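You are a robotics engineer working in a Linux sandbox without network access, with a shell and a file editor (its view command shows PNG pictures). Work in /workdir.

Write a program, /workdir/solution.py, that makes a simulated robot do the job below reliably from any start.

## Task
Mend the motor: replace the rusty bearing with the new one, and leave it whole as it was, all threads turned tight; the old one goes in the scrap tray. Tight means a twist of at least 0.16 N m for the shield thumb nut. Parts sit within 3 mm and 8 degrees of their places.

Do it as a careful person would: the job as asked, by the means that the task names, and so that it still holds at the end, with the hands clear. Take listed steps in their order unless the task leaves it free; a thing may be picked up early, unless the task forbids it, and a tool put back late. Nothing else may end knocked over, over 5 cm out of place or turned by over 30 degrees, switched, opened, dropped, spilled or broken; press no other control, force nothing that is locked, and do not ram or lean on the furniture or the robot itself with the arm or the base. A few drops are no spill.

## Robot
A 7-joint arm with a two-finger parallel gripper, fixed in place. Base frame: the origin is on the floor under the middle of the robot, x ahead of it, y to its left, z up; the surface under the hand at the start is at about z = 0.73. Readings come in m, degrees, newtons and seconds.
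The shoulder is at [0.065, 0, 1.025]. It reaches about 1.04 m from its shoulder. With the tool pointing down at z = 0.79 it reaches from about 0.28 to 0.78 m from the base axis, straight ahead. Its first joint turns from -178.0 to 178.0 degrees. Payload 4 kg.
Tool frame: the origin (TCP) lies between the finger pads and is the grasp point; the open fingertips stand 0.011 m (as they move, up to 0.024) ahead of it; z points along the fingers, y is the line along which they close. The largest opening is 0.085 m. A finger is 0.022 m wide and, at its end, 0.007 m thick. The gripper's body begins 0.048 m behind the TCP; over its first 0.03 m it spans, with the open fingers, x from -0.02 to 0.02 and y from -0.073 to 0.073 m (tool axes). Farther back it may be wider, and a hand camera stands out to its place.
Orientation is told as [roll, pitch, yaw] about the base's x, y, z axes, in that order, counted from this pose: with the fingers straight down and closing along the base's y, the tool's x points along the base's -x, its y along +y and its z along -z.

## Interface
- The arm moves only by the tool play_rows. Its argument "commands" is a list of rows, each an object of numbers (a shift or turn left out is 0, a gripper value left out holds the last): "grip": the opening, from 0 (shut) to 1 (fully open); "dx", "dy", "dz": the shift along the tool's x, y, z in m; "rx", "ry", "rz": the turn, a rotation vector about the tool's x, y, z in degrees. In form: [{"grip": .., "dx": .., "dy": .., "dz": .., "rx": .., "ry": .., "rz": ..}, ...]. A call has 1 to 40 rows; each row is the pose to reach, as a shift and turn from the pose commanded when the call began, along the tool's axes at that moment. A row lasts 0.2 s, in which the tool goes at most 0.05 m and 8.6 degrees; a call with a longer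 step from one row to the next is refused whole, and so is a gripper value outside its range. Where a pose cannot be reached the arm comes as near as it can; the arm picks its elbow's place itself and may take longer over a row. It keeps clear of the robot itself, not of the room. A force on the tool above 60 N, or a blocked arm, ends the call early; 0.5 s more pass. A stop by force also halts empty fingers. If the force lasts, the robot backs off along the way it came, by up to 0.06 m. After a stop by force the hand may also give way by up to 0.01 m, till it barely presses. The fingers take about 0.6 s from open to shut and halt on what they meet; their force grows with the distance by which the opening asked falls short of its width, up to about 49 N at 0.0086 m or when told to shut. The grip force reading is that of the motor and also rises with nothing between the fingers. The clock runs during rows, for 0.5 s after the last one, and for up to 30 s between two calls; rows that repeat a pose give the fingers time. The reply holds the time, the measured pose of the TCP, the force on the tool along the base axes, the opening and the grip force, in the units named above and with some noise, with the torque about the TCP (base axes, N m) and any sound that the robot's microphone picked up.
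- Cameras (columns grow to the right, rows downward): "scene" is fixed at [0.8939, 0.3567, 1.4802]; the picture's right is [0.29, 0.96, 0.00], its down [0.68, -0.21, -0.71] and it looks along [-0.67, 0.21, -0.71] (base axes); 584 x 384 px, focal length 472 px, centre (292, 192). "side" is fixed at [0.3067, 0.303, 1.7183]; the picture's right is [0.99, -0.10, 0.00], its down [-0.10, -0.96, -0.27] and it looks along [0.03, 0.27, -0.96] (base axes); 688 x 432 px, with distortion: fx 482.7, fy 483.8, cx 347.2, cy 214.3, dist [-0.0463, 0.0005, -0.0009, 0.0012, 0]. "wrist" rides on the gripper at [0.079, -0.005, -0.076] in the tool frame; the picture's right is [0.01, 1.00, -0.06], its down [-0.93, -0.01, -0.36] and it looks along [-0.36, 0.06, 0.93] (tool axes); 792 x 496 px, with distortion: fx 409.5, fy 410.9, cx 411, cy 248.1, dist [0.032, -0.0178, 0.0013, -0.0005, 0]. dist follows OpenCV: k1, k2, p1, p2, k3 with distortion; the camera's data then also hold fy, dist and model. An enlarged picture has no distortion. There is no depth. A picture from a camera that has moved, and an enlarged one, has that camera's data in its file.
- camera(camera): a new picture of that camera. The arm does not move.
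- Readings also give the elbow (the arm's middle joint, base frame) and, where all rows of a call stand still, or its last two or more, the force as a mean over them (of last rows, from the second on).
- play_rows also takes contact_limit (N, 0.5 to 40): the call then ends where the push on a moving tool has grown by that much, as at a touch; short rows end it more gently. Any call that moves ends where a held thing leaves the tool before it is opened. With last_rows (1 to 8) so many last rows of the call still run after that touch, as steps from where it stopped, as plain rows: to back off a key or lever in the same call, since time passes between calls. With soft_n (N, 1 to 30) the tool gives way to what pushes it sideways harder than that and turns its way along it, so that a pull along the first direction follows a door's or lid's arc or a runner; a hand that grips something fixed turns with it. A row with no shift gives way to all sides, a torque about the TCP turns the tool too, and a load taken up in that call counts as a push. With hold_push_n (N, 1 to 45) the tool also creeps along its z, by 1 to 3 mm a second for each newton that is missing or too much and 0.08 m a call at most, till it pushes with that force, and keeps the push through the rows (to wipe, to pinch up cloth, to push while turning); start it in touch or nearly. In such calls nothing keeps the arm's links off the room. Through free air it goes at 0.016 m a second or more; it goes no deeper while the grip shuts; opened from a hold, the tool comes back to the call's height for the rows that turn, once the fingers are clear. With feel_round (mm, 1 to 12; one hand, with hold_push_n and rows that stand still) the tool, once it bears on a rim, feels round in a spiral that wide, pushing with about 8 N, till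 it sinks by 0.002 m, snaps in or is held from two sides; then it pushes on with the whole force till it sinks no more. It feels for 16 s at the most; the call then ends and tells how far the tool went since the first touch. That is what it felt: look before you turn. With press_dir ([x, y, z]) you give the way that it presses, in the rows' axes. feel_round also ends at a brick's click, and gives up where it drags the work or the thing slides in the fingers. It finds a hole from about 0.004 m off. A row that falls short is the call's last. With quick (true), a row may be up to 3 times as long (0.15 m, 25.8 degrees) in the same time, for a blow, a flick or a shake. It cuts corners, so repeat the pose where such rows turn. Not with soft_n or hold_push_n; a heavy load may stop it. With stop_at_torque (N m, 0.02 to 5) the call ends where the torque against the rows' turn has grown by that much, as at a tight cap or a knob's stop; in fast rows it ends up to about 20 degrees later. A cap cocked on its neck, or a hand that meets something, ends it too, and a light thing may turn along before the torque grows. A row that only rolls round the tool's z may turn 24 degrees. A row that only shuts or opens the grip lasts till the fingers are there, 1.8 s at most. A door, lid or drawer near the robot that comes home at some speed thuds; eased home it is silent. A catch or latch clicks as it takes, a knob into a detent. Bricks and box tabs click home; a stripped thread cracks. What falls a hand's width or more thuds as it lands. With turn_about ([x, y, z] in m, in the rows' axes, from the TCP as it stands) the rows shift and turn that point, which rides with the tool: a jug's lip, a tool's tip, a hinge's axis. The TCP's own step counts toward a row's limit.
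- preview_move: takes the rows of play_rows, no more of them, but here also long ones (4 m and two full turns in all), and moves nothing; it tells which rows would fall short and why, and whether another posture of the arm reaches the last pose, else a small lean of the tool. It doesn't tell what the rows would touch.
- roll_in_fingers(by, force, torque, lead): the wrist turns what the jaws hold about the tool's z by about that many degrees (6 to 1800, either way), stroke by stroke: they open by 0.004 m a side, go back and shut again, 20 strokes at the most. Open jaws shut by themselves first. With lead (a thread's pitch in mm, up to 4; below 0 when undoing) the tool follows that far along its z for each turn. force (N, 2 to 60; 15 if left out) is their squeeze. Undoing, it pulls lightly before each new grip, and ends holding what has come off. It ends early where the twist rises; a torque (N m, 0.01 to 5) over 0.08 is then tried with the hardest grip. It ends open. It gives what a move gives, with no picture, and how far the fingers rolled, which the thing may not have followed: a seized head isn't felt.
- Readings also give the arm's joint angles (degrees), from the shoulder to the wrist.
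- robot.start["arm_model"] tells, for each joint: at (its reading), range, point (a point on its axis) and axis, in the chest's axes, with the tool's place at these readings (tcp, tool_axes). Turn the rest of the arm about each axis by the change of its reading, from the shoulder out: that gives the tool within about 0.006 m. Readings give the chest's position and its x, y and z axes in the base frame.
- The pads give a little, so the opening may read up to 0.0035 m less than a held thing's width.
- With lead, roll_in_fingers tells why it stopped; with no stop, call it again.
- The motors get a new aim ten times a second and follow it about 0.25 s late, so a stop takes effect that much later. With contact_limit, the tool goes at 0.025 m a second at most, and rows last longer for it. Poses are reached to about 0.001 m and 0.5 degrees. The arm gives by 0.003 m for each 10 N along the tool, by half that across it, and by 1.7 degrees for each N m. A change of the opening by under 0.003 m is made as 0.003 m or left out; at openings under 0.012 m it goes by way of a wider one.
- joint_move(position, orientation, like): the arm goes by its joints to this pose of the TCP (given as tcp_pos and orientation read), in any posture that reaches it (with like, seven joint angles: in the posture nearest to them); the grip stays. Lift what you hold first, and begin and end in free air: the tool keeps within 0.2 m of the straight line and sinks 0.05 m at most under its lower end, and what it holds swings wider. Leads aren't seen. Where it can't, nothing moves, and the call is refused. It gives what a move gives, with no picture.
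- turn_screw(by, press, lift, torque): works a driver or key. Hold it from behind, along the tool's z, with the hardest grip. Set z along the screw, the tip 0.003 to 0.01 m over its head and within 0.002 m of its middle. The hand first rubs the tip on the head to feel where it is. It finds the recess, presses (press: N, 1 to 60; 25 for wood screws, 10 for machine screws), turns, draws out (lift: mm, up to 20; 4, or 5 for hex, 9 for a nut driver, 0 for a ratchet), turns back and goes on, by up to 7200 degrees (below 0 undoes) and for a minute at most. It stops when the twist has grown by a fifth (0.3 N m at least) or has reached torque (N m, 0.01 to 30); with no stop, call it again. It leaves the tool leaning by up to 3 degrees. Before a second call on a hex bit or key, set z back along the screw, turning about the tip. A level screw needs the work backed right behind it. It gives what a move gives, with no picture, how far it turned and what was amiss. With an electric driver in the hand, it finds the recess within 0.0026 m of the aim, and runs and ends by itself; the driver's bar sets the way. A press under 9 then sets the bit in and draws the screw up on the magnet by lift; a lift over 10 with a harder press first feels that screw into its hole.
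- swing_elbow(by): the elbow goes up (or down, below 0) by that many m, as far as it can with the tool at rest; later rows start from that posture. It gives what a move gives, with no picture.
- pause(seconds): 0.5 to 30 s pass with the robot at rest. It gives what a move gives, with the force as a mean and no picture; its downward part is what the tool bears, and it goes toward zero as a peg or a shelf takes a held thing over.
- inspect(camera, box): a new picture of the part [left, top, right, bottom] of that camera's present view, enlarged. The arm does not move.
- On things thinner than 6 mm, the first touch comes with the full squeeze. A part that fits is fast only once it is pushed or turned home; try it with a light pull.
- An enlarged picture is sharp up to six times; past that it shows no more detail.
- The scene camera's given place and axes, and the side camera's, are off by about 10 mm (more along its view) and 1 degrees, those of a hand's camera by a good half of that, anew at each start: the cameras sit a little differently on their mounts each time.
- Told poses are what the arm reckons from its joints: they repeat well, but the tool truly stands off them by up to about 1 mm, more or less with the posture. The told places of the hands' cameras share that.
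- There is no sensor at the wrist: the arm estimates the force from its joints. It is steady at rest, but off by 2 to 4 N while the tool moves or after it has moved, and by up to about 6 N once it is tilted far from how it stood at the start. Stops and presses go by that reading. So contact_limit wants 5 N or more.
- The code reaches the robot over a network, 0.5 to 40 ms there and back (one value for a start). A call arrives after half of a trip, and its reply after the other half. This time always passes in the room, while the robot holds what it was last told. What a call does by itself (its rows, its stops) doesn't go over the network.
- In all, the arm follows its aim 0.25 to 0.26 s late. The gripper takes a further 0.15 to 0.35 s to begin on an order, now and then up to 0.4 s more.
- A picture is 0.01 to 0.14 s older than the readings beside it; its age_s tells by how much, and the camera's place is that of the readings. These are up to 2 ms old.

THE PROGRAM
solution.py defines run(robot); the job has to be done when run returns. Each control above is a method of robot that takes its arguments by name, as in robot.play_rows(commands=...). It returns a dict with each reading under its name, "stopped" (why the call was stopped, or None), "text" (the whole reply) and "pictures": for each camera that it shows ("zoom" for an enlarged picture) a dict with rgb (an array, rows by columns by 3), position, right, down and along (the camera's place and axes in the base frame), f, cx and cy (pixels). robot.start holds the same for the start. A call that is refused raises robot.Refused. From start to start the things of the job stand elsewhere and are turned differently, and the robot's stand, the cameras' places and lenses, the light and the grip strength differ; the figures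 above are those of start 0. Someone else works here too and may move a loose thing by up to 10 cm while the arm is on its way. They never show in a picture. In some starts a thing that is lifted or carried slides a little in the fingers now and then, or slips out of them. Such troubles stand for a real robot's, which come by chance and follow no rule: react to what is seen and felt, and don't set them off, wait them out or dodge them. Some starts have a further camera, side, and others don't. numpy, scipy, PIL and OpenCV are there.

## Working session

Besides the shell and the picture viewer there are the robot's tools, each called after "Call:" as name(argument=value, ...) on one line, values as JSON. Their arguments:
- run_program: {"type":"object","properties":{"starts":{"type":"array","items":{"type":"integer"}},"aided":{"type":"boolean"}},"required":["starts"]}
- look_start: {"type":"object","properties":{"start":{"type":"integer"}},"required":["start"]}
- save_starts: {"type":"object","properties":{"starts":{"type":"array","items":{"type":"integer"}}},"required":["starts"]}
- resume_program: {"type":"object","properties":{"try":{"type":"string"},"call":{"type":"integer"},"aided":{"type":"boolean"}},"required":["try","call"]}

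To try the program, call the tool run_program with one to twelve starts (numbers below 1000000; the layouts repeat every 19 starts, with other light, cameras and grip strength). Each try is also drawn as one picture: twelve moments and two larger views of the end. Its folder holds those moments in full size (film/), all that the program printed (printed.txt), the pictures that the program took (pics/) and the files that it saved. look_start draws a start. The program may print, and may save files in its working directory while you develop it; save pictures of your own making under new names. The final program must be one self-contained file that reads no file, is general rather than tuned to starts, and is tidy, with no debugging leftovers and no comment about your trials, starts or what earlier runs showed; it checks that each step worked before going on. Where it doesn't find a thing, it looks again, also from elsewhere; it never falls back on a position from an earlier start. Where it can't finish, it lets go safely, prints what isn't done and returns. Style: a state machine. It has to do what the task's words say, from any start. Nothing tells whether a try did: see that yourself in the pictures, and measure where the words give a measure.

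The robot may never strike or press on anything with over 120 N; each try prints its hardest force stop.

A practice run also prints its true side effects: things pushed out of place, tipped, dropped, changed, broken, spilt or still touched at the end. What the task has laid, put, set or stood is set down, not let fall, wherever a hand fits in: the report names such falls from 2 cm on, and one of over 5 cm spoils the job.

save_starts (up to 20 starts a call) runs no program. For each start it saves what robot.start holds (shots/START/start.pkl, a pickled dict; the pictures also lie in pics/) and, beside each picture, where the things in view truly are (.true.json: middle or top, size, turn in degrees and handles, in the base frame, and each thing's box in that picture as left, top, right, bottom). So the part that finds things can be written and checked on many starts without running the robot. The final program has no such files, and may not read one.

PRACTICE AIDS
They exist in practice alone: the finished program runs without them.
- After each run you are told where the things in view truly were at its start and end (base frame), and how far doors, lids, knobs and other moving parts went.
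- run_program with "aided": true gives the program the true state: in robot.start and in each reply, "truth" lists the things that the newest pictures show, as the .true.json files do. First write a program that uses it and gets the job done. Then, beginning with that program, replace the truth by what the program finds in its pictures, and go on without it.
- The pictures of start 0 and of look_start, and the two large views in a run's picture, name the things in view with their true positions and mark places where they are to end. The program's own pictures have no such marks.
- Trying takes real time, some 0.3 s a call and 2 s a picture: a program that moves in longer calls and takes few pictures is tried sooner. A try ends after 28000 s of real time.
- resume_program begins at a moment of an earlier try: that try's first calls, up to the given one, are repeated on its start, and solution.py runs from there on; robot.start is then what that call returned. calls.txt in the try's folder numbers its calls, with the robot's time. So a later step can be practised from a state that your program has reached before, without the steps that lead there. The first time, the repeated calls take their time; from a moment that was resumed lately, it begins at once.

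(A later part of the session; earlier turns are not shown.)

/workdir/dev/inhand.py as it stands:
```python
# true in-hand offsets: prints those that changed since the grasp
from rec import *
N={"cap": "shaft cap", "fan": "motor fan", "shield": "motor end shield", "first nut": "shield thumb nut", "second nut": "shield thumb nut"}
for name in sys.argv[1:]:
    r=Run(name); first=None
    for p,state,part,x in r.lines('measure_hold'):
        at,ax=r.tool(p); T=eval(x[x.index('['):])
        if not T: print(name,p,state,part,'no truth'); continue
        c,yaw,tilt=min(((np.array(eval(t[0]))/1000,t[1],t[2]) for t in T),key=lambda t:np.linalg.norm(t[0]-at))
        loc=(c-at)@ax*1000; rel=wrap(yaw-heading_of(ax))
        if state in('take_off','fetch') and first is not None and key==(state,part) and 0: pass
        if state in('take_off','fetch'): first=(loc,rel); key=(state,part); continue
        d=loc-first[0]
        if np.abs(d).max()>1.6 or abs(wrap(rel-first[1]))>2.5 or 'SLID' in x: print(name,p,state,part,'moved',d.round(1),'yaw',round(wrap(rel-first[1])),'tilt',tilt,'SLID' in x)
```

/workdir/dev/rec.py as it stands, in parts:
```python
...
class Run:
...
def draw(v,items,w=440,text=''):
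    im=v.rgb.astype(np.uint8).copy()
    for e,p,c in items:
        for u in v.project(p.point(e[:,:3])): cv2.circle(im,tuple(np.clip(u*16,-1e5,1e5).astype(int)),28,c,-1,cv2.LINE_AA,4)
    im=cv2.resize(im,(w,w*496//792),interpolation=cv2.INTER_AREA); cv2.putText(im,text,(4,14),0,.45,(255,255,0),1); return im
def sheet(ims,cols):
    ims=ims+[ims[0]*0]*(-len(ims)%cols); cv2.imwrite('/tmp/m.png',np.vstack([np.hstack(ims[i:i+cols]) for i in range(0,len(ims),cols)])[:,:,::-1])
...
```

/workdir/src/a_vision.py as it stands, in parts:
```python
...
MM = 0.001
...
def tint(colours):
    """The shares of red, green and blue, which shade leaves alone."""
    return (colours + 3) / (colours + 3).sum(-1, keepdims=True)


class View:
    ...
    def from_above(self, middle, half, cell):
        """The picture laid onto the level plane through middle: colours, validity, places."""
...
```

Call:
run_program(starts=[40,41,42,43,44,45,46,47,48,49,50,58], aided=true)

```text
start 40: the program ran to its end; ended at 1059 s after 593 calls; force stops 0; side effects: none; picture: runs/019_start40/film.png
truly, at the start (base frame, m): new bearing middle [0.584, 0.349, 0.745], turned -8.0 degrees; motor end shield middle [0.451, 0.468, 0.807], turned -8.0 degrees; motor fan middle [0.452, 0.475, 0.833], turned -8.0 degrees; shaft cap middle [0.451, 0.468, 0.863], turned -8.0 degrees; motor scrap top [0.699, 0.332, 0.744], turned -8.0 degrees; fan motor middle [0.451, 0.468, 0.803], turned -8.0 degrees; motor job board middle [0.45, 0.459, 0.734], turned -8.0 degrees
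truly, at the end (base frame, m): new bearing middle [0.452, 0.469, 0.806], turned -8.0 degrees; motor end shield middle [0.452, 0.469, 0.807], turned -9.0 degrees; motor fan middle [0.453, 0.476, 0.833], turned -8.0 degrees; shield thumb nut middle [0.391, 0.478, 0.81], turned -77.0 degrees; shaft cap middle [0.452, 0.469, 0.863], turned -3.0 degrees; rusty bearing middle [0.7, 0.332, 0.749], turned 82.0 degrees; motor scrap top [0.7, 0.333, 0.744], turned -8.0 degrees; fan motor middle [0.452, 0.469, 0.803], turned -9.0 degrees; motor job board middle [0.45, 0.459, 0.734], turned -8.0 degrees; motor leaflet middle [0.425, 0.763, 0.861], turned -13.0 degrees; scrap tray middle [0.7, 0.333, 0.751], turned -8.0 degrees
The motor is mended.
sim 1058.9 real 1872 calls 593 pics 126

start 41: the program ran to its end; ended at 1073 s after 588 calls; force stops 0; side effects: none; picture: runs/019_start41/film.png
truly, at the start (base frame, m): new bearing middle [0.532, 0.345, 0.755], turned -3.0 degrees; motor end shield middle [0.378, 0.449, 0.818], turned -3.0 degrees; motor fan middle [0.378, 0.456, 0.845], turned -3.0 degrees; shield thumb nut middle [0.316, 0.452, 0.822], turned 143.0 degrees; shield thumb nut middle [0.439, 0.446, 0.821], turned -3.0 degrees; shaft cap middle [0.378, 0.449, 0.876], turned -3.0 degrees; motor scrap top [0.657, 0.346, 0.754], turned -177.0 degrees; fan motor middle [0.378, 0.449, 0.814], turned -3.0 degrees; motor job board middle [0.377, 0.439, 0.744], turned -3.0 degrees; motor leaflet middle [0.364, 0.716, 0.871], turned -1.0 degrees
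truly, at the end (base frame, m): new bearing middle [0.378, 0.449, 0.817], turned -3.0 degrees; motor end shield middle [0.379, 0.449, 0.818], turned -3.0 degrees; motor fan middle [0.379, 0.456, 0.845], turned -3.0 degrees; shield thumb nut middle [0.316, 0.452, 0.821], turned 141.0 degrees; shield thumb nut middle [0.44, 0.446, 0.821], turned 12.0 degrees; shaft cap middle [0.378, 0.449, 0.876], turned -5.0 degrees; rusty bearing middle [0.658, 0.346, 0.759], turned 93.0 degrees; motor scrap top [0.657, 0.346, 0.754], turned -177.0 degrees; fan motor middle [0.378, 0.449, 0.814], turned -3.0 degrees; motor job board middle [0.377, 0.439, 0.744], turned -3.0 degrees; motor leaflet middle [0.364, 0.716, 0.871], turned -1.0 degrees; scrap tray middle [0.657, 0.346, 0.761], turned -177.0 degrees
The motor is mended.
sim 1073.2 real 1847 calls 588 pics 114

start 42: the program ran to its end; ended at 1059 s after 596 calls; force stops 0; side effects: none; picture: runs/019_start42/film.png
truly, at the start (base frame, m): new bearing middle [0.455, 0.327, 0.751], turned -3.0 degrees; motor end shield middle [0.303, 0.433, 0.814], turned -3.0 degrees; motor fan middle [0.303, 0.44, 0.841], turned -3.0 degrees; shield thumb nut middle [0.364, 0.43, 0.818], turned 11.0 degrees; shaft cap middle [0.303, 0.433, 0.871], turned -3.0 degrees; motor scrap top [0.585, 0.326, 0.75], turned -167.0 degrees; fan motor middle [0.303, 0.433, 0.81], turned -3.0 degrees; motor job board middle [0.302, 0.423, 0.741], turned -3.0 degrees; scrap tray middle [0.585, 0.326, 0.758], turned -167.0 degrees
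truly, at the end (base frame, m): new bearing middle [0.303, 0.432, 0.813], turned -3.0 degrees; motor end shield middle [0.303, 0.431, 0.814], turned -4.0 degrees; motor fan middle [0.303, 0.439, 0.841], turned -3.0 degrees; shield thumb nut middle [0.241, 0.436, 0.817], turned -117.0 degrees; shield thumb nut middle [0.364, 0.428, 0.817], turned -110.0 degrees; shaft cap middle [0.303, 0.432, 0.871], turned 0.0 degrees; rusty bearing middle [0.586, 0.324, 0.756], turned 103.0 degrees; motor scrap top [0.585, 0.325, 0.75], turned -167.0 degrees; fan motor middle [0.303, 0.432, 0.81], turned -4.0 degrees; motor job board middle [0.302, 0.423, 0.741], turned -3.0 degrees; motor leaflet middle [0.32, 0.752, 0.868], turned -3.0 degrees; scrap tray middle [0.585, 0.325, 0.758], turned -167.0 degrees
SECURE, cap: stopped in row 3: the held thing left the tool; the commanded pose is now the measured one
The motor is mended.
sim 1059.4 real 1800 calls 596 pics 118

start 43: the program ran to its end; ended at 189 s after 170 calls; force stops 0; side effects: none; picture: runs/019_start43/film.png
truly, at the start (base frame, m): new bearing middle [0.352, 0.492, 0.749], turned 12.0 degrees; motor end shield middle [0.178, 0.554, 0.809], turned 12.0 degrees; motor fan middle [0.176, 0.56, 0.835], turned 12.0 degrees; shield thumb nut middle [0.235, 0.566, 0.814], turned 176.0 degrees; shaft cap middle [0.178, 0.554, 0.864], turned 12.0 degrees; motor scrap top [0.486, 0.514, 0.748], turned 4.0 degrees
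truly, at the end (base frame, m): new bearing middle [0.352, 0.492, 0.749], turned 12.0 degrees; motor end shield middle [0.178, 0.554, 0.809], turned 12.0 degrees; motor fan middle [0.176, 0.56, 0.835], turned 12.0 degrees; shield thumb nut middle [0.12, 0.541, 0.812], turned 12.0 degrees; shield thumb nut middle [0.235, 0.566, 0.814], turned 176.0 degrees; shaft cap middle [0.178, 0.554, 0.864], turned 12.0 degrees; motor scrap top [0.486, 0.514, 0.748], turned 4.0 degrees; fan motor middle [0.178, 0.554, 0.805], turned 12.0 degrees; motor job board middle [0.18, 0.544, 0.739], turned 12.0 degrees; scrap tray middle [0.486, 0.514, 0.755], turned 4.0 degrees
SURVEY, cap: the tray is not to be seen
SURVEY, cap: the tray is not to be seen
SURVEY, cap: the tray is not to be seen
SURVEY, cap: the tray is not to be seen
SURVEY, cap: the tray is not to be seen
Not done: the new bearing is not in place; the rusty bearing is not in the tray
sim 189.2 real 180 calls 170 pics 55

start 44: the program ran to its end; ended at 1542 s after 1037 calls; force stops 0; side effects: motor cap is still touched; picture: runs/019_start44/film.png
truly, at the start (base frame, m): new bearing middle [0.525, 0.51, 0.748], turned 4.0 degrees; motor end shield middle [0.361, 0.596, 0.81], turned 4.0 degrees; motor fan middle [0.36, 0.603, 0.837], turned 4.0 degrees; shield thumb nut middle [0.3, 0.591, 0.813], turned 4.0 degrees; shield thumb nut middle [0.422, 0.601, 0.814], turned -16.0 degrees; shaft cap middle [0.361, 0.596, 0.867], turned 4.0 degrees; motor scrap top [0.657, 0.526, 0.748], turned -69.0 degrees; fan motor middle [0.361, 0.596, 0.806], turned 4.0 degrees; motor job board middle [0.362, 0.586, 0.737], turned 4.0 degrees
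truly, at the end (base frame, m): new bearing middle [0.361, 0.598, 0.809], turned 3.0 degrees; motor end shield middle [0.361, 0.599, 0.81], turned 3.0 degrees; motor fan middle [0.361, 0.605, 0.837], turned 3.0 degrees; shield thumb nut middle [0.421, 0.601, 0.813], turned -126.0 degrees; shaft cap middle [0.359, 0.598, 0.877], turned -105.0 degrees; rusty bearing middle [0.658, 0.527, 0.753], turned 17.0 degrees; motor scrap top [0.657, 0.527, 0.748], turned -69.0 degrees; fan motor middle [0.361, 0.598, 0.806], turned 3.0 degrees; motor job board middle [0.362, 0.587, 0.737], turned 4.0 degrees; motor leaflet middle [0.268, 0.883, 0.864], turned 12.0 degrees; scrap tray middle [0.657, 0.527, 0.755], turned -69.0 degrees
MOUNT, shield: it does not go on
FETCH, cap: stopped in row 6: the held thing left the tool; the commanded pose is now the measured one
MOUNT, cap: stopped in row 4: the held thing left the tool; the commanded pose is now the measured one
MOUNT, cap: it has slid in the fingers
MOUNT, cap: it does not go on
MOUNT, cap: it does not go on
MOUNT, cap: it does not go on
Not done: the cap is not in place
sim 1541.7 real 2721 calls 1037 pics 182

start 45: the program ran to its end; ended at 1037 s after 577 calls; force stops 0; side effects: none; picture: runs/019_start45/film.png
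truly, at the start (base frame, m): new bearing middle [0.532, 0.406, 0.753], turned 5.0 degrees; motor end shield middle [0.367, 0.487, 0.812], turned 5.0 degrees; motor fan middle [0.367, 0.494, 0.837], turned 5.0 degrees; shield thumb nut middle [0.425, 0.492, 0.817], turned -18.0 degrees; shaft cap middle [0.367, 0.487, 0.866], turned 5.0 degrees; motor scrap top [0.652, 0.403, 0.752], turned -177.0 degrees; fan motor middle [0.367, 0.487, 0.808], turned 5.0 degrees; motor job board middle [0.368, 0.478, 0.742], turned 5.0 degrees
truly, at the end (base frame, m): new bearing middle [0.367, 0.487, 0.811], turned 0.0 degrees; motor end shield middle [0.366, 0.487, 0.812], turned 4.0 degrees; motor fan middle [0.366, 0.494, 0.837], turned 4.0 degrees; shield thumb nut middle [0.309, 0.483, 0.815], turned 112.0 degrees; shield thumb nut middle [0.425, 0.491, 0.815], turned 102.0 degrees; shaft cap middle [0.367, 0.487, 0.866], turned 4.0 degrees; rusty bearing middle [0.653, 0.403, 0.757], turned 93.0 degrees; motor scrap top [0.652, 0.403, 0.752], turned -177.0 degrees; fan motor middle [0.367, 0.487, 0.808], turned 4.0 degrees; motor job board middle [0.368, 0.478, 0.742], turned 5.0 degrees; motor leaflet middle [0.407, 0.765, 0.869], turned 1.0 degrees; scrap tray middle [0.652, 0.403, 0.76], turned -177.0 degrees
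The motor is mended.
sim 1037.0 real 1766 calls 577 pics 117

start 46: the program ran to its end; ended at 1239 s after 903 calls; force stops 0; side effects: motor body was pushed out of place; picture: runs/019_start46/film.png
truly, at the start (base frame, m): new bearing middle [0.431, 0.47, 0.748], turned 13.0 degrees; motor end shield middle [0.264, 0.528, 0.806], turned 13.0 degrees; motor fan middle [0.263, 0.534, 0.831], turned 13.0 degrees; shield thumb nut middle [0.32, 0.541, 0.809], turned 13.0 degrees; shaft cap middle [0.264, 0.528, 0.86], turned 13.0 degrees; motor scrap top [0.545, 0.497, 0.747], turned 13.0 degrees; scrap tray middle [0.545, 0.497, 0.754], turned 13.0 degrees; fan motor middle [0.264, 0.528, 0.802], turned 13.0 degrees; motor job board middle [0.267, 0.519, 0.738], turned 13.0 degrees
truly, at the end (base frame, m): new bearing middle [0.223, 0.455, 0.805], turned -81.0 degrees; motor end shield middle [0.223, 0.455, 0.806], turned -80.0 degrees; motor fan middle [0.115, 0.398, 0.764], turned 14.0 degrees; shield thumb nut middle [0.213, 0.512, 0.809], turned 132.0 degrees; shield thumb nut middle [0.422, 0.505, 0.754], turned -45.0 degrees; shaft cap middle [0.385, 0.432, 0.75], turned 13.0 degrees; rusty bearing middle [0.546, 0.497, 0.752], turned 103.0 degrees; motor scrap top [0.545, 0.497, 0.747], turned 13.0 degrees; fan motor middle [0.223, 0.456, 0.802], turned -80.0 degrees; motor job board middle [0.267, 0.519, 0.738], turned 13.0 degrees; scrap tray middle [0.545, 0.497, 0.754], turned 13.0 degrees
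MOUNT, second nut: it does not go on
MOUNT, second nut: it does not go on
MOUNT, second nut: it does not go on
PARK, second nut: stopped in row 3: the held thing left the tool; the commanded pose is now the measured one
FETCH, second nut: it is not to be seen
FETCH, second nut: it is not to be seen
FETCH, second nut: it is not to be seen
FETCH, second nut: it is not to be seen
FETCH, second nut: it is not to be seen
Not done: the second nut is not in place; the fan is not in place; the cap is not in place
sim 1238.6 real 1972 calls 903 pics 177

start 47: the program ran to its end; ended at 1174 s after 652 calls; force stops 0; side effects: none; picture: runs/019_start47/film.png
truly, at the start (base frame, m): new bearing middle [0.376, 0.551, 0.742], turned 4.0 degrees; motor end shield middle [0.213, 0.633, 0.807], turned 4.0 degrees; motor fan middle [0.212, 0.64, 0.835], turned 4.0 degrees; shield thumb nut middle [0.149, 0.628, 0.81], turned 4.0 degrees; shield thumb nut middle [0.277, 0.638, 0.81], turned 4.0 degrees; shaft cap middle [0.213, 0.633, 0.867], turned 4.0 degrees; motor scrap top [0.509, 0.567, 0.74], turned 102.0 degrees
truly, at the end (base frame, m): new bearing middle [0.213, 0.631, 0.806], turned 4.0 degrees; motor end shield middle [0.212, 0.631, 0.807], turned 4.0 degrees; motor fan middle [0.212, 0.638, 0.835], turned 4.0 degrees; shield thumb nut middle [0.149, 0.627, 0.81], turned 124.0 degrees; shield thumb nut middle [0.277, 0.636, 0.81], turned 124.0 degrees; shaft cap middle [0.213, 0.631, 0.867], turned 4.0 degrees; rusty bearing middle [0.51, 0.568, 0.746], turned 11.0 degrees; motor scrap top [0.509, 0.567, 0.74], turned 102.0 degrees; fan motor middle [0.213, 0.631, 0.803], turned 4.0 degrees; motor job board middle [0.213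, 0.624, 0.731], turned 4.0 degrees; motor leaflet middle [0.242, 0.973, 0.857], turned 5.0 degrees; scrap tray middle [0.509, 0.567, 0.747], turned 102.0 degrees
TAKE_OFF, cap: it does not come off
SECURE, cap: stopped in row 1: the held thing left the tool; the commanded pose is now the measured one
The motor is mended.
sim 1174.0 real 2008 calls 652 pics 131

start 48: the program ran to its end; ended at 1031 s after 582 calls; force stops 0; side effects: none; picture: runs/019_start48/film.png
truly, at the start (base frame, m): new bearing middle [0.191, -0.61, 0.753], turned -105.0 degrees; motor end shield middle [0.321, -0.492, 0.812], turned -105.0 degrees; motor fan middle [0.327, -0.493, 0.837], turned -105.0 degrees; shield thumb nut middle [0.336, -0.436, 0.815], turned -105.0 degrees; shaft cap middle [0.321, -0.492, 0.866], turned -105.0 degrees; motor scrap top [0.162, -0.722, 0.752], turned -105.0 degrees; blue shirt middle [0.62, -0.072, 0.785], its own corners (two of the hem, then the upper outer ends) [[0.604, -0.165, 0.745], [0.604, -0.057, 0.743], [0.725, -0.182, 0.753], [0.545, -0.124, 0.742]], the middle of its top edge [0.679, 0.027, 0.746], 12% lying open; washing basket middle [0.644, -0.069, 0.782], turned -15.0 degrees
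truly, at the end (base frame, m): new bearing middle [0.321, -0.491, 0.811], turned -106.0 degrees; motor end shield middle [0.321, -0.49, 0.812], turned -103.0 degrees; motor fan middle [0.327, -0.492, 0.837], turned -103.0 degrees; shield thumb nut middle [0.333, -0.434, 0.815], turned -60.0 degrees; shaft cap middle [0.321, -0.491, 0.867], turned -105.0 degrees; rusty bearing middle [0.161, -0.723, 0.757], turned -15.0 degrees; motor scrap top [0.162, -0.722, 0.752], turned -105.0 degrees; fan motor middle [0.321, -0.49, 0.808], turned -103.0 degrees; motor job board middle [0.312, -0.489, 0.743], turned -105.0 degrees; motor leaflet middle [0.62, -0.541, 0.87], turned -113.0 degrees; scrap tray middle [0.162, -0.722, 0.759], turned -105.0 degrees
The motor is mended.
sim 1031.1 real 1780 calls 582 pics 122

start 49: the program ran to its end; ended at 1020 s after 578 calls; force stops 0; side effects: none; picture: runs/019_start49/film.png
truly, at the start (base frame, m): new bearing middle [0.486, 0.473, 0.753], turned 10.0 degrees; motor end shield middle [0.323, 0.543, 0.814], turned 10.0 degrees; motor fan middle [0.321, 0.549, 0.84], turned 10.0 degrees; shield thumb nut middle [0.381, 0.553, 0.817], turned -142.0 degrees; shaft cap middle [0.323, 0.543, 0.869], turned 10.0 degrees; motor scrap top [0.601, 0.494, 0.752], turned 10.0 degrees; fan motor middle [0.323, 0.543, 0.81], turned 10.0 degrees; motor job board middle [0.324, 0.533, 0.743], turned 10.0 degrees
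truly, at the end (base frame, m): new bearing middle [0.323, 0.544, 0.813], turned 10.0 degrees; motor end shield middle [0.323, 0.544, 0.814], turned 10.0 degrees; motor fan middle [0.321, 0.55, 0.84], turned 10.0 degrees; shield thumb nut middle [0.264, 0.534, 0.817], turned -35.0 degrees; shield thumb nut middle [0.381, 0.554, 0.817], turned 80.0 degrees; shaft cap middle [0.322, 0.544, 0.869], turned 10.0 degrees; rusty bearing middle [0.601, 0.494, 0.757], turned 100.0 degrees; motor scrap top [0.601, 0.494, 0.752], turned 10.0 degrees; fan motor middle [0.322, 0.544, 0.81], turned 10.0 degrees; motor job board middle [0.324, 0.533, 0.743], turned 10.0 degrees; motor leaflet middle [0.2, 0.816, 0.87], turned 12.0 degrees; scrap tray middle [0.601, 0.494, 0.76], turned 10.0 degrees
The motor is mended.
sim 1020.2 real 1737 calls 578 pics 117

start 50: the program ran to its end; ended at 1114 s after 625 calls; force stops 0; side effects: none; picture: runs/019_start50/film.png
truly, at the start (base frame, m): new bearing middle [0.428, 0.496, 0.751], turned 7.0 degrees; motor end shield middle [0.258, 0.576, 0.813], turned 7.0 degrees; motor fan middle [0.257, 0.582, 0.839], turned 7.0 degrees; shield thumb nut middle [0.319, 0.583, 0.817], turned 59.0 degrees; shaft cap middle [0.258, 0.576, 0.87], turned 7.0 degrees; motor scrap top [0.562, 0.509, 0.75], turned -161.0 degrees; scrap tray middle [0.562, 0.509, 0.756], turned -161.0 degrees; fan motor middle [0.258, 0.576, 0.809], turned 7.0 degrees
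truly, at the end (base frame, m): new bearing middle [0.258, 0.575, 0.812], turned 6.0 degrees; motor end shield middle [0.258, 0.575, 0.813], turned 2.0 degrees; motor fan middle [0.258, 0.581, 0.839], turned 3.0 degrees; shield thumb nut middle [0.197, 0.572, 0.816], turned 51.0 degrees; shield thumb nut middle [0.319, 0.577, 0.816], turned 29.0 degrees; shaft cap middle [0.258, 0.575, 0.871], turned 8.0 degrees; rusty bearing middle [0.563, 0.509, 0.755], turned 106.0 degrees; motor scrap top [0.562, 0.509, 0.75], turned -161.0 degrees; fan motor middle [0.258, 0.574, 0.809], turned 3.0 degrees; motor job board middle [0.259, 0.566, 0.74], turned 7.0 degrees; motor leaflet middle [0.295, 0.913, 0.867], turned 5.0 degrees; scrap tray middle [0.562, 0.509, 0.756], turned -161.0 degrees
SECURE, new bearing: stopped in row 3: the held thing left the tool; the commanded pose is now the measured one
SECURE, cap: stopped in row 2: the held thing left the tool; the commanded pose is now the measured one
The motor is mended.
sim 1114.4 real 1901 calls 625 pics 126

start 58: the program ran to its end; ended at 1053 s after 578 calls; force stops 0; side effects: none; picture: runs/019_start58/film.png
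truly, at the start (base frame, m): new bearing middle [0.235, 0.486, 0.745], turned 57.0 degrees; motor end shield middle [0.084, 0.636, 0.819], turned 15.0 degrees; motor fan middle [0.082, 0.643, 0.846], turned 15.0 degrees; shield thumb nut middle [0.143, 0.652, 0.822], turned 15.0 degrees; shaft cap middle [0.084, 0.636, 0.876], turned 15.0 degrees; motor scrap top [0.368, 0.616, 0.755], turned 15.0 degrees; fan motor middle [0.084, 0.636, 0.815], turned 15.0 degrees; motor job board middle [0.086, 0.627, 0.746], turned 15.0 degrees; scrap tray middle [0.368, 0.616, 0.762], turned 15.0 degrees
truly, at the end (base frame, m): new bearing middle [0.085, 0.635, 0.818], turned 100.0 degrees; motor end shield middle [0.084, 0.634, 0.819], turned 12.0 degrees; motor fan middle [0.083, 0.641, 0.846], turned 12.0 degrees; shield thumb nut middle [0.025, 0.622, 0.822], turned 68.0 degrees; shield thumb nut middle [0.145, 0.647, 0.822], turned 123.0 degrees; shaft cap middle [0.085, 0.634, 0.877], turned 16.0 degrees; rusty bearing middle [0.37, 0.616, 0.76], turned 105.0 degrees; motor scrap top [0.368, 0.616, 0.755], turned 15.0 degrees; fan motor middle [0.085, 0.635, 0.815], turned 12.0 degrees; motor job board middle [0.086, 0.628, 0.746], turned 15.0 degrees; motor leaflet middle [0.111, 0.932, 0.873], turned 21.0 degrees; scrap tray middle [0.368, 0.616, 0.762], turned 15.0 degrees
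The motor is mended.
sim 1053.1 real 1769 calls 578 pics 118
```

```bash
cd /workdir; sed -n '/secure first nut/,/STATE fetch/p' runs/019_start46/log.txt | grep -v pause | cut -c1-185; grep -h 'after roll' runs/019_start*/log.txt | sed 's/.*\]//' | sed 's/the twist at the wrist rose to the torque asked for/T/' | tr '\n' ';'
```

```text
 399  621.9 p90  STATE secure first nut 1043
 400  622.5 p90      . play_ 1 210.7,513.6,859.9 o 0.1,0.1,-106.2 F 0.9,0.3,0.2 w 32.8 0.0 j3 -18   
 401  623.3 p90      . play_ 1 210.6,513.7,859.5 o 0.1,0.0,-106.2 F 0.9,0.6,0.5 w 32.8 0.1 j3 -18   
 402  624.0 p90      . play_ 1 210.6,513.7,859.4 o 0.1,0.0,-106.2 F 0.8,0.6,0.8 w 32.8 0.0 j3 -18   
 403  624.7 p90      . joint 0 210.5,513.8,860.7 o 0.1,0.0,-106.2 F 0.4,0.8,0.7 w 32.8 0.0 j3 -18   
 404  626.4 p90      . play_ 6 210.2,513.5,834.4 o 0.1,0.0,-106.2 F -0.2,-1.1,-0.3 w 32.8 0.1 j3 -17   
 405  639.8 p90      . play_ 36 210.3,513.5,835.9 o 0.3,0.1,-105.5 F -0.3,-0.7,0.7 w 29.6 0.1 j3 -18   
 406  653.0 p90      . play_ 36 211.1,513.2,835.8 o 0.2,-0.1,-105.9 F 0.0,0.7,-0.5 w 29.2 0.1 j3 -18   
 407  666.5 p90      . play_ 36 211.5,513.6,835.2 o -0.1,0.0,-105.9 F 0.3,-1.1,0.0 w 29.2 0.1 j3 -18   
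 408  680.9 p90      . play_ 36 210.5,513.2,835.6 o -0.2,0.0,-105.8 F 0.1,-0.7,0.9 w 29.2 0.0 j3 -19   
 409  694.6 p90      . play_ 36 211.2,513.5,834.9 o 0.2,0.0,-105.6 F 0.4,0.2,0.1 w 29.2 0.0 j3 -20   
 410  708.6 p90      . play_ 36 210.7,513.6,835.9 o 0.0,0.0,-105.5 F -0.2,-0.1,-1.2 w 28.7 0.0 j3 -19   
 411  721.8 p90      . play_ 36 210.5,513.6,835.3 o 0.3,0.0,-105.7 F -0.9,-0.8,0.5 w 29.2 0.0 j3 -20   
 412  726.4 p90      . play_ 12 211.4,513.1,835.1 o 0.0,0.0,-105.8 F 0.5,-0.7,-0.8 w 28.7 0.1 j3 -20   
 413  727.1 p90      . play_ 1 211.0,513.1,855.2 o 0.0,0.1,-105.8 F 0.3,-0.3,0.1 w 28.7 0.1 j3 -20   
 414  728.2 p90      . play_ 1 210.9,513.3,854.0 o 0.0,0.1,-105.8 F 0.0,-0.3,0.2 w 8.0 0.0 j3 -20   
 415  730.3 p90      . play_ 8 210.6,513.2,855.0 o -0.3,-0.1,-165.9 F -0.5,-0.6,0.7 w 8.0 0.0 j3 -5   
 416  731.2 p90      . play_ 2 210.7,513.0,847.0 o -0.2,-0.1,-165.7 F 0.1,-1.2,0.0 w 8.0 0.0 j3 -5   
 417  733.1 p90      . play_ 11 210.6,513.9,841.3 o -0.2,-0.1,-165.7 F 0.5,-1.1,0.2 w 8.0 0.3 j3 -5 stopped in row 7: the force on the tool chang  
 417  733.1 p90    touch_top 0.46
 418  733.8 p90      . play_ 1 210.4,513.3,858.3 o -0.3,-0.1,-165.7 F 1.1,-0.2,0.5 w 8.0 0.0 j3 -5   
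 419  735.1 p90      . play_ 1 210.4,513.4,858.5 o -0.3,-0.1,-166.2 F 0.7,-0.9,0.2 w 32.8 0.1 j3 -4   
 420  737.2 p90      . play_ 8 210.7,513.7,858.1 o 0.1,0.0,-105.8 F 0.2,-0.9,0.6 w 32.8 0.0 j3 -20   
 421  737.9 p90      . joint 0 210.4,513.6,858.1 o 0.1,0.0,-106.0 F -0.2,-1.1,0.6 w 32.8 0.0 j3 -20   
 422  739.6 p90      . play_ 6 210.0,513.4,832.6 o 0.1,0.0,-106.0 F 0.5,-1.1,0.6 w 32.8 0.0 j3 -19   
 423  748.8 p90      . play_ 24 211.1,513.3,833.5 o -0.2,0.0,-106.0 F 0.4,-0.3,0.7 w 29.6 0.2 j3 -20   
 424  748.8 p91    before roll [('213.0,511.0,809.0', 132.0, 0), ('369.0,592.0,751.0', -45.0, 0)]
 425  760.4 p91      . roll_ 0 214.2,512.4,834.0 o 0.2,-0.2,-105.9 F -0.5,-0.4,-0.4 w 31.6 0.1 j3 -19 the twist at the wrist rose to the torque ask  0.0
 426  760.4 p92    after roll [('213.0,512.0,809.0', 132.0, 0), ('369.0,592.0,751.0', -45.0, 0)] the twist at the wrist rose to the torque asked for 0.0
 427  761.1 p92      . play_ 1 214.3,512.6,853.3 o 0.2,-0.1,-106.0 F 0.9,-1.3,-0.1 w 31.6 0.0 j3 -20   
 428  762.2 p92      . play_ 1 214.3,512.6,853.2 o 0.1,-0.1,-106.0 F 0.7,-0.9,-0.2 w 9.2 0.0 j3 -20   
 429  764.3 p92      . play_ 8 210.8,513.8,853.7 o 0.0,0.2,-166.2 F -0.1,-1.2,0.8 w 9.2 0.0 j3 -4   
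 430  765.0 p92      . joint 0 210.8,513.8,853.6 o 0.0,0.2,-166.0 F -0.4,-1.0,0.7 w 9.2 0.1 j3 -4   
 431  765.9 p92      . play_ 2 210.3,513.1,846.7 o 0.1,0.2,-166.0 F 0.8,-0.6,0.6 w 9.2 0.1 j3 -4   
 432  767.8 p92      . play_ 11 210.6,514.0,841.4 o 0.1,0.2,-166.0 F -0.9,-2.0,2.0 w 9.2 0.7 j3 -4 stopped in row 6: the force on the tool chang  
 432  767.8 p92    touch_top 0.56
 433  768.9 p92      . play_ 3 210.7,513.0,916.4 o 0.0,0.2,-166.0 F -0.2,-0.6,0.2 w 9.2 0.0 j3 -4   
 433  768.9 p92  STATE choose first nut 1298
 433  768.9 p92  STATE fetch second nut 1298
 T 21.0; T 2.0; T 1.0; T 0.0; T 0.0; T 0.0; T 1.0; T 0.0; T 0.0; T 0.0; T 0.0; T 0.0; T 6.0; T 1.0; T 1.0; T 0.0; T 0.0; T 0.0; T 0.0; T 0.0; T 1.0;
```

```bash
cd /workdir/dev && grep -v ' \. ' ../runs/019_start43/log.txt | head -9 | cut -c1-150; python3 - <<'EOF'
from rec import *
r=Run('019_start43'); ims=[]
for p in (17,18):
    view=r.view(p); middle=np.array([.486,.514,.765]); cell=1.5*MM
    colours, valid, places = view.from_above(middle, 0.25, cell); shares = tint(colours)
    red = (shares[..., 0] > 0.43) & (shares[..., 1] - shares[..., 2] < 0.1) & valid
    ims+=[draw(view,[],400,str(p)),cv2.resize(np.dstack([red*255]*3).astype(np.uint8),(400,250))]
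    print(shares[166,166],shares[150,166],shares[180,166],shares[166,100])
sheet(ims,4)
EOF
```

```text
   0    0.0 p0   STATE find_motor  0
   8   10.2 p3     find_motor (173.3,554.3,740.0|11.9|1.0069|0.0,0.0)
   8   10.2 p3   STATE calibrate  9
  36   38.2 p15    calibrate (177.8,554.0,744.5|12.0|0.9849|0.0,0.0) err -3.5,2.2,5.6,-4.7,8.5,1.7 twist -0.1 true [([0.178, 0.554, 0.805], 12.0, 0.98
  36   38.2 p15  STATE choose  39
  36   38.2 p15  STATE survey cap 39
  62   67.7 p23  SETBACK locate_tray the tray is not to be seen
  62   67.7 p23  SETBACK survey the tray is not to be seen
  62   67.7 p23  STATE recover cap 64
[0.6077736  0.21493298 0.17729346] [0.7109922  0.16768496 0.1213228 ] [0.6127504  0.21393101 0.17331855] [0.31032076 0.36431813 0.3253611 ]
[0.5268535  0.25087255 0.22227396] [0.5765638  0.22926186 0.19417435] [0.52262086 0.25365055 0.22372863] [0.31286764 0.3631432  0.32398918]
```

View /tmp/m.png

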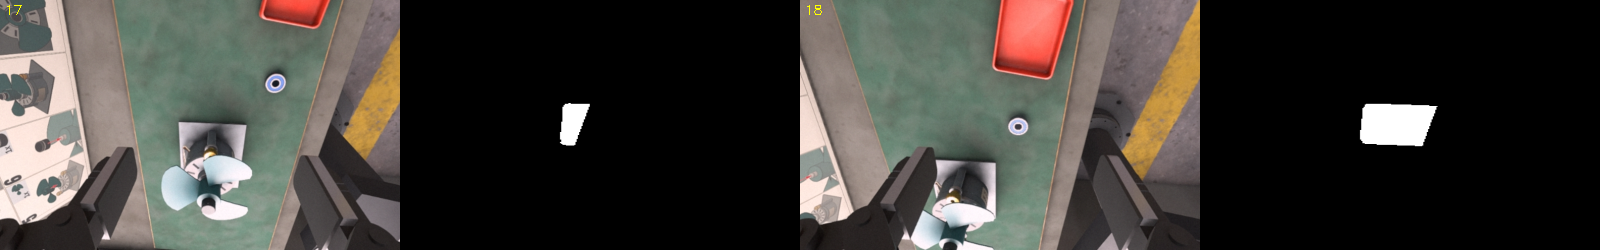

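```bash
cd /workdir && sed -n '/fetch cap/,$p' runs/019_start44/log.txt | grep -v -E 'pause|joint' | head -52 | cut -c1-165; sed -n '/fetch cap/,$p' runs/019_start44/log.txt | grep -v ' \. ' | tail -n +18 | grep -v -E 'choose|locate_motor' | head -24| cut -c1-165
```

```text
 651 1184.8 p123 STATE fetch cap 2065
 652 1185.9 p123     . play_ 1 359.9,598.5,923.5 o 0.0,0.1,-177.4 F -0.5,0.2,-0.2 w 34.4 0.1 j3 -20   
 653 1188.2 p123     . play_ 5 468.9,478.9,961.5 o 0.0,0.1,-177.4 F -1.0,-0.1,0.3 w 34.4 0.1 j3 -21   
 657 1191.9 p124     . play_ 2 469.3,477.1,923.8 o 0.0,0.1,-177.4 F 0.2,0.6,0.7 w 34.4 0.1 j3 -21   
 658 1193.2 p124     . play_ 4 468.5,477.2,815.7 o 0.0,0.1,-177.4 F -0.3,-0.5,1.1 w 34.4 0.1 j3 -19   
 661 1194.2 p126   locate (468.1,477.6,742.9|4.7|1.0162|0.0,0.0) heading 2.6760877893164663 [('469.0,477.0,751.0', 5.0, 0)]
 662 1195.0 p126     . play_ 1 468.5,477.2,816.1 o 0.0,0.1,-177.4 F -0.1,-0.6,0.7 w 34.4 0.0 j3 -19   
 663 1197.5 p126     . play_ 10 467.7,477.3,769.8 o 0.0,0.1,-177.4 F 0.2,0.8,2.0 w 34.4 0.1 j3 -18   
 664 1198.7 p126     . play_ 1 467.7,477.3,769.9 o 0.0,0.1,-177.4 F 0.2,0.9,2.3 w 22.0 33.3 j3 -18   
 667 1199.7 p128   measure_hold foot 0.4,-0.0,27.0  seen 0.7,-0.3,26.5 axis 0.3,0.0 [('469.0,477.0,751.0', 5.0, 0)]
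 668 1201.5 p128     . play_ 6 468.1,477.3,925.0 o 0.1,0.1,-177.4 F 0.0,-0.5,-0.3 w 0.0 27.1 j3 -20 stopped in row 6: the held thing left the too thud 
 668 1201.5 p128 SETBACK fetch stopped in row 6: the held thing left the tool; the commanded pose is now the measured one
 668 1201.5 p128 STATE recover cap 2082
 669 1202.2 p128     . play_ 1 468.1,477.3,925.2 o 0.0,0.1,-177.4 F 0.0,-0.5,-0.4 w 0.0 26.2 j3 -20   
 670 1203.3 p128     . play_ 1 468.1,477.3,925.2 o 0.0,0.1,-177.4 F 0.1,-0.5,-0.4 w 34.8 0.0 j3 -20   
 670 1203.3 p128 STATE choose cap 2083
 670 1203.3 p128 STATE fetch cap 2083
 671 1204.0 p128     . play_ 1 468.1,477.3,925.2 o 0.0,0.1,-177.4 F 0.2,-0.5,-0.5 w 34.8 0.0 j3 -20   
 672 1205.0 p128     . play_ 2 467.9,477.2,963.5 o 0.0,0.1,-177.4 F -0.8,-1.0,-2.1 w 34.8 0.1 j3 -20   
 676 1208.1 p129     . play_ 3 436.3,471.3,924.8 o -0.1,0.1,162.6 F 0.9,0.2,-0.5 w 34.8 0.1 j3 -16   
 677 1209.2 p129     . play_ 3 436.4,471.9,821.5 o 0.0,0.0,162.8 F -1.2,0.7,0.9 w 34.8 0.1 j3 -14   
 680 1210.2 p131   locate (436.2,470.1,749.6|4.7|1.0162|0.0,0.0) heading -17.323912210683535 [('434.0,470.0,751.0', 170.0, 180)]
 681 1211.0 p131     . play_ 1 436.6,469.5,821.4 o 0.0,0.0,162.7 F -1.0,0.0,0.0 w 34.8 0.0 j3 -14   
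 682 1213.5 p131     . play_ 10 435.9,469.9,775.8 o 0.0,0.0,162.8 F 0.3,0.7,0.9 w 34.8 0.0 j3 -13   
 683 1214.6 p131     . play_ 1 435.7,469.8,776.9 o 0.0,0.0,162.8 F 0.6,0.8,0.7 w 22.0 33.0 j3 -13   
 686 1215.7 p133   measure_hold foot 0.4,-0.0,27.3  seen 0.1,-0.7,29.7 axis 0.4,-0.1 [('434.0,470.0,751.0', 170.0, 180)]
 687 1217.5 p133     . play_ 6 436.1,470.2,927.8 o 0.1,0.0,162.8 F -0.1,-0.1,-0.6 w 22.0 32.6 j3 -14   
 687 1217.5 p133 STATE mount cap 2096
 688 1218.9 p133     . play_ 5 382.0,559.8,927.2 o -0.1,0.1,176.6 F -0.5,0.2,-0.9 w 0.0 26.6 j3 -15 stopped in row 4: the held thing left the too thud 
 688 1218.9 p133 SETBACK locate_motor stopped in row 4: the held thing left the tool; the commanded pose is now the measured one
 688 1218.9 p133 SETBACK mount stopped in row 4: the held thing left the tool; the commanded pose is now the measured one
 688 1218.9 p133 STATE recover cap 2098
 689 1219.6 p133     . play_ 1 382.0,559.8,927.3 o -0.1,0.1,176.5 F -0.4,0.0,-1.0 w 0.0 25.9 j3 -15   
 690 1220.7 p133     . play_ 1 382.0,559.8,927.2 o -0.1,0.1,176.5 F -0.4,0.1,-0.9 w 34.8 0.1 j3 -15   
 690 1220.7 p133 STATE choose cap 2099
 690 1220.7 p133 STATE fetch cap 2099
 691 1221.4 p133     . play_ 1 382.0,559.8,927.2 o -0.1,0.1,176.5 F -0.3,0.0,-1.0 w 34.8 0.1 j3 -15   
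 692 1222.3 p133     . play_ 2 382.5,559.5,963.1 o -0.2,0.1,-177.3 F 0.1,-0.2,-0.9 w 34.8 0.0 j3 -16   
 696 1226.8 p134     . play_ 10 372.4,512.2,924.6 o -0.3,-0.1,102.8 F 1.2,-0.5,-0.6 w 34.8 0.0 j3 1   
 697 1228.0 p134     . play_ 3 372.1,513.2,819.6 o -0.1,0.1,102.5 F 0.1,0.1,0.2 w 34.8 0.1 j3 2   
 700 1229.0 p136   locate (372.5,506.8,751.9|4.7|1.0162|0.0,0.0) heading -77.32391221068353 [('372.0,511.0,751.0', 164.0, 180)]
 701 1229.8 p136     . play_ 1 372.9,506.3,819.2 o -0.1,0.1,102.5 F -0.4,1.6,-0.3 w 34.8 0.0 j3 2   
 702 1232.1 p136     . play_ 9 372.7,506.5,778.8 o 0.0,0.1,102.5 F 1.1,0.6,1.4 w 34.8 0.1 j3 2   
 703 1233.4 p136     . play_ 1 372.7,506.5,778.7 o 0.0,0.1,102.5 F 1.3,0.5,1.5 w 22.0 32.7 j3 2   
 706 1234.5 p138   measure_hold foot -0.4,0.0,26.8  seen 1.3,-2.4,25.9 axis 1.5,5.0 [('372.0,511.0,751.0', 165.0, 180)]
 707 1236.0 p138     . play_ 5 372.9,506.4,927.0 o 0.0,0.2,102.5 F 0.2,-0.3,-1.9 w 22.0 32.6 j3 1   
 707 1236.0 p138 STATE mount cap 2115
 708 1238.6 p138     . play_ 10 359.7,598.5,925.9 o 0.2,0.0,-177.5 F -1.4,0.5,-0.3 w 22.0 33.0 j3 -13   
 711 1239.6 p140   locate_motor (359.9,598.1,742.9|2.5|1.0162|0.0,0.0) [('360.0,598.0,806.0', 3.0, 0)]
 712 1240.4 p140     . play_ 1 360.7,597.9,911.5 o 0.0,0.1,-177.7 F -0.3,-1.1,0.2 w 22.0 33.1 j3 -13   
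 715 1241.4 p142   measure_hold foot -2.8,1.8,31.3 SLID seen -1.1,-0.6,30.5 axis -0.1,-0.3 [('356.0,598.0,883.0', -116.0, 180)]
 716 1242.2 p142     . play_ 1 362.3,598.1,914.3 o -5.3,-1.6,-177.4 F 0.0,0.3,-1.1 w 22.0 32.6 j3 -16   
 707 1236.0 p138 STATE mount cap 2115
 715 1241.4 p142   measure_hold foot -2.8,1.8,31.3 SLID seen -1.1,-0.6,30.5 axis -0.1,-0.3 [('356.0,598.0,883.0', -116.0, 180)]
 719 1243.2 p144   measure_hold foot -3.6,1.9,32.3 SLID seen -1.9,-0.5,31.4 axis 0.9,-0.6 [('359.0,600.0,888.0', -116.0, 175)]
 723 1245.0 p146   measure_hold foot -3.6,1.9,32.3  seen -1.9,-0.5,31.6 axis 0.7,-0.7 [('359.0,599.0,889.0', -116.0, 175)]
 723 1245.0 p146 SETBACK mount it has slid in the fingers
 723 1245.0 p146 STATE recover cap 2126
 725 1246.7 p146 STATE park cap 2128
 730 1250.5 p148   measure_hold foot -3.6,1.9,32.3  seen -2.4,-0.7,31.9 axis 1.0,-0.2 [('467.0,478.0,808.0', -103.0, 174)]
 736 1258.1 p149 STATE fetch cap 2140
 746 1265.1 p152   locate (469.9,479.6,749.5|2.5|1.0162|0.0,0.0) heading 2.501276535068994 [('467.0,479.0,751.0', -104.0, 180)]
 752 1270.5 p154   measure_hold foot -0.1,-0.0,26.4  seen -0.4,-0.6,28.9 axis 0.5,-0.1 [('467.0,479.0,751.0', -105.0, 180)]
 753 1272.1 p154 STATE mount cap 2152
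 761 1276.6 p158   measure_hold foot -0.1,-0.0,26.4  seen -0.3,-0.6,28.4 axis 0.5,-0.1 [('357.0,598.0,886.0', -105.0, 180)]
 827 1343.4 p158 SETBACK mount it does not go on
 827 1343.4 p158 STATE recover cap 2310
 829 1344.8 p158 STATE park cap 2314
 835 1349.4 p160   measure_hold foot -0.1,-0.0,26.4  seen -0.1,-0.7,28.5 axis 0.3,0.1 [('465.0,476.0,804.0', -105.0, 180)]
 841 1356.8 p161 STATE fetch cap 2331
 851 1363.8 p164   locate (468.5,477.1,749.6|2.5|1.0162|0.0,0.0) heading 2.457941826807957 [('466.0,476.0,751.0', -105.0, 180)]
 857 1369.2 p166   measure_hold foot -0.3,-0.0,26.9  seen -0.6,-0.7,29.3 axis 0.3,-0.1 [('466.0,477.0,751.0', -105.0, 180)]
 858 1371.0 p166 STATE mount cap 2349
 866 1375.4 p170   measure_hold foot -0.3,-0.0,26.9  seen -0.3,-0.4,29.2 axis 0.2,-0.1 [('358.0,598.0,886.0', -105.0, 180)]
 932 1442.7 p170 SETBACK mount it does not go on
 932 1442.7 p170 STATE recover cap 2510
```

```bash
cd /workdir && sed -n '/fetch shield/,/secure shield/p' runs/019_start44/log.txt | grep -v -E 'pause|joint' | awk '!/ \. / || /stopped/' | cut -c1-165 | head -16; cd dev; python3 inhand.py 019_start{40,41,42,44,45,46,47,48,49,50,58} | awk '{k=$1$3$4$5; if(k!=p) print; p=k}' | cut -c10-
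```

```text
 358  621.7 p77  STATE fetch shield 1088
 364  625.3 p79    locate_motor (360.0,597.5,742.9|4.4|1.0162|0.0,0.0) [('361.0,597.0,806.0', 4.0, 0)]
 372  631.6 p82    locate (155.6,648.1,742.9|4.2|1.0162|0.0,0.0) heading 4.213534620638396 [('156.0,648.0,754.0', 4.0, 0)]
 377  637.8 p83    measure_hold foot -0.1,-0.0,29.8  seen -0.2,-0.4,29.9 axis 0.0,0.2 [('156.0,648.0,754.0', 4.0, 0)]
 378  639.5 p83  STATE mount shield 1110
 382  643.2 p84    measure_hold foot -0.1,-0.0,29.8  seen -0.8,-0.5,30.2 axis 0.0,0.2 [('361.0,597.0,894.0', 4.0, 0)]
 384  648.4 p84      . play_ 11 360.8,597.6,834.1 o 0.0,0.0,-175.7 F 0.2,-1.1,0.0 w 43.6 32.8 j3 -3 stopped in row 5: the force on the tool chang  
 387  651.3 p84      . play_ 11 361.0,597.2,834.3 o 0.0,0.0,-175.7 F -0.9,-0.9,0.7 w 43.6 33.2 j3 -3 stopped in row 5: the force on the tool chang  
 390  654.2 p84      . play_ 11 361.1,597.6,834.4 o 0.1,0.0,-175.7 F -1.1,-0.4,1.2 w 43.6 32.9 j3 -3 stopped in row 5: the force on the tool chang  
 393  657.1 p84      . play_ 11 360.4,597.7,834.1 o 0.0,0.0,-175.7 F -0.2,-0.5,0.8 w 43.6 32.2 j3 -3 stopped in row 5: the force on the tool chang  
 396  660.9 p84      . play_ 11 359.8,597.4,834.3 o 0.0,0.1,-175.7 F 0.6,-1.8,0.8 w 43.6 32.9 j3 -2 stopped in row 5: the force on the tool chang  
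 399  663.8 p84      . play_ 11 359.9,597.6,834.2 o 0.0,0.1,-175.7 F 0.1,-1.5,1.6 w 43.6 33.1 j3 -2 stopped in row 5: the force on the tool chang  
 402  666.5 p84      . play_ 11 360.0,597.7,834.3 o 0.0,0.0,-175.7 F -0.8,0.1,1.8 w 43.6 33.5 j3 -2 stopped in row 4: the force on the tool chang  
 405  670.1 p84      . play_ 11 360.8,597.5,834.1 o 0.0,0.0,-175.7 F -0.7,-0.4,0.0 w 43.6 32.4 j3 -2 stopped in row 5: the force on the tool chang  
 408  673.0 p84      . play_ 11 361.0,597.7,834.2 o 0.1,-0.1,-175.7 F -2.2,-2.3,0.7 w 43.6 32.9 j3 -2 stopped in row 5: the force on the tool chang  
 411  675.9 p84      . play_ 11 361.1,597.7,834.3 o 0.1,-0.1,-175.7 F -2.1,-3.0,1.0 w 43.6 32.8 j3 -2 stopped in row 5: the force on the tool chang  
40 24 park cap moved [ 0.6 -0.5  1.4] yaw 2 tilt 0 True
44 24 park cap moved [-0.5  0.4 -3.1] yaw 1 tilt 0 True
44 58 park shield moved [-0.4  0.1  4.9] yaw 0 tilt 0 True
44 67 discard rusty bearing moved [-1.  -0.   0.9] yaw -3 tilt 14 False
44 85 park shield moved [0.2 0.6 5.4] yaw 0 tilt 0 True
44 142 mount cap moved [0.1 0.2 0.3] yaw -1 tilt 180 True
44 148 park cap moved [ 0.6  0.4 -0.1] yaw 12 tilt 174 False
46 64 discard rusty bearing moved [ 1.9  0.5 -0.4] yaw 0 tilt 0 False
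46 103 mount second nut moved [ 1.9  1.  -0.2] yaw 0 tilt 0 False
46 105 park second nut moved [2.1 0.2 0.2] yaw -1 tilt 0 False
49 60 discard rusty bearing moved [-0.6  0.6  0.7] yaw 0 tilt 2 True
50 66 discard rusty bearing moved [ 0.1 -0.3  0.1] yaw -3 tilt 0 False
58 98 mount second nut moved [ 0.  -0.1 -0.2] yaw 8 tilt 0 False
```

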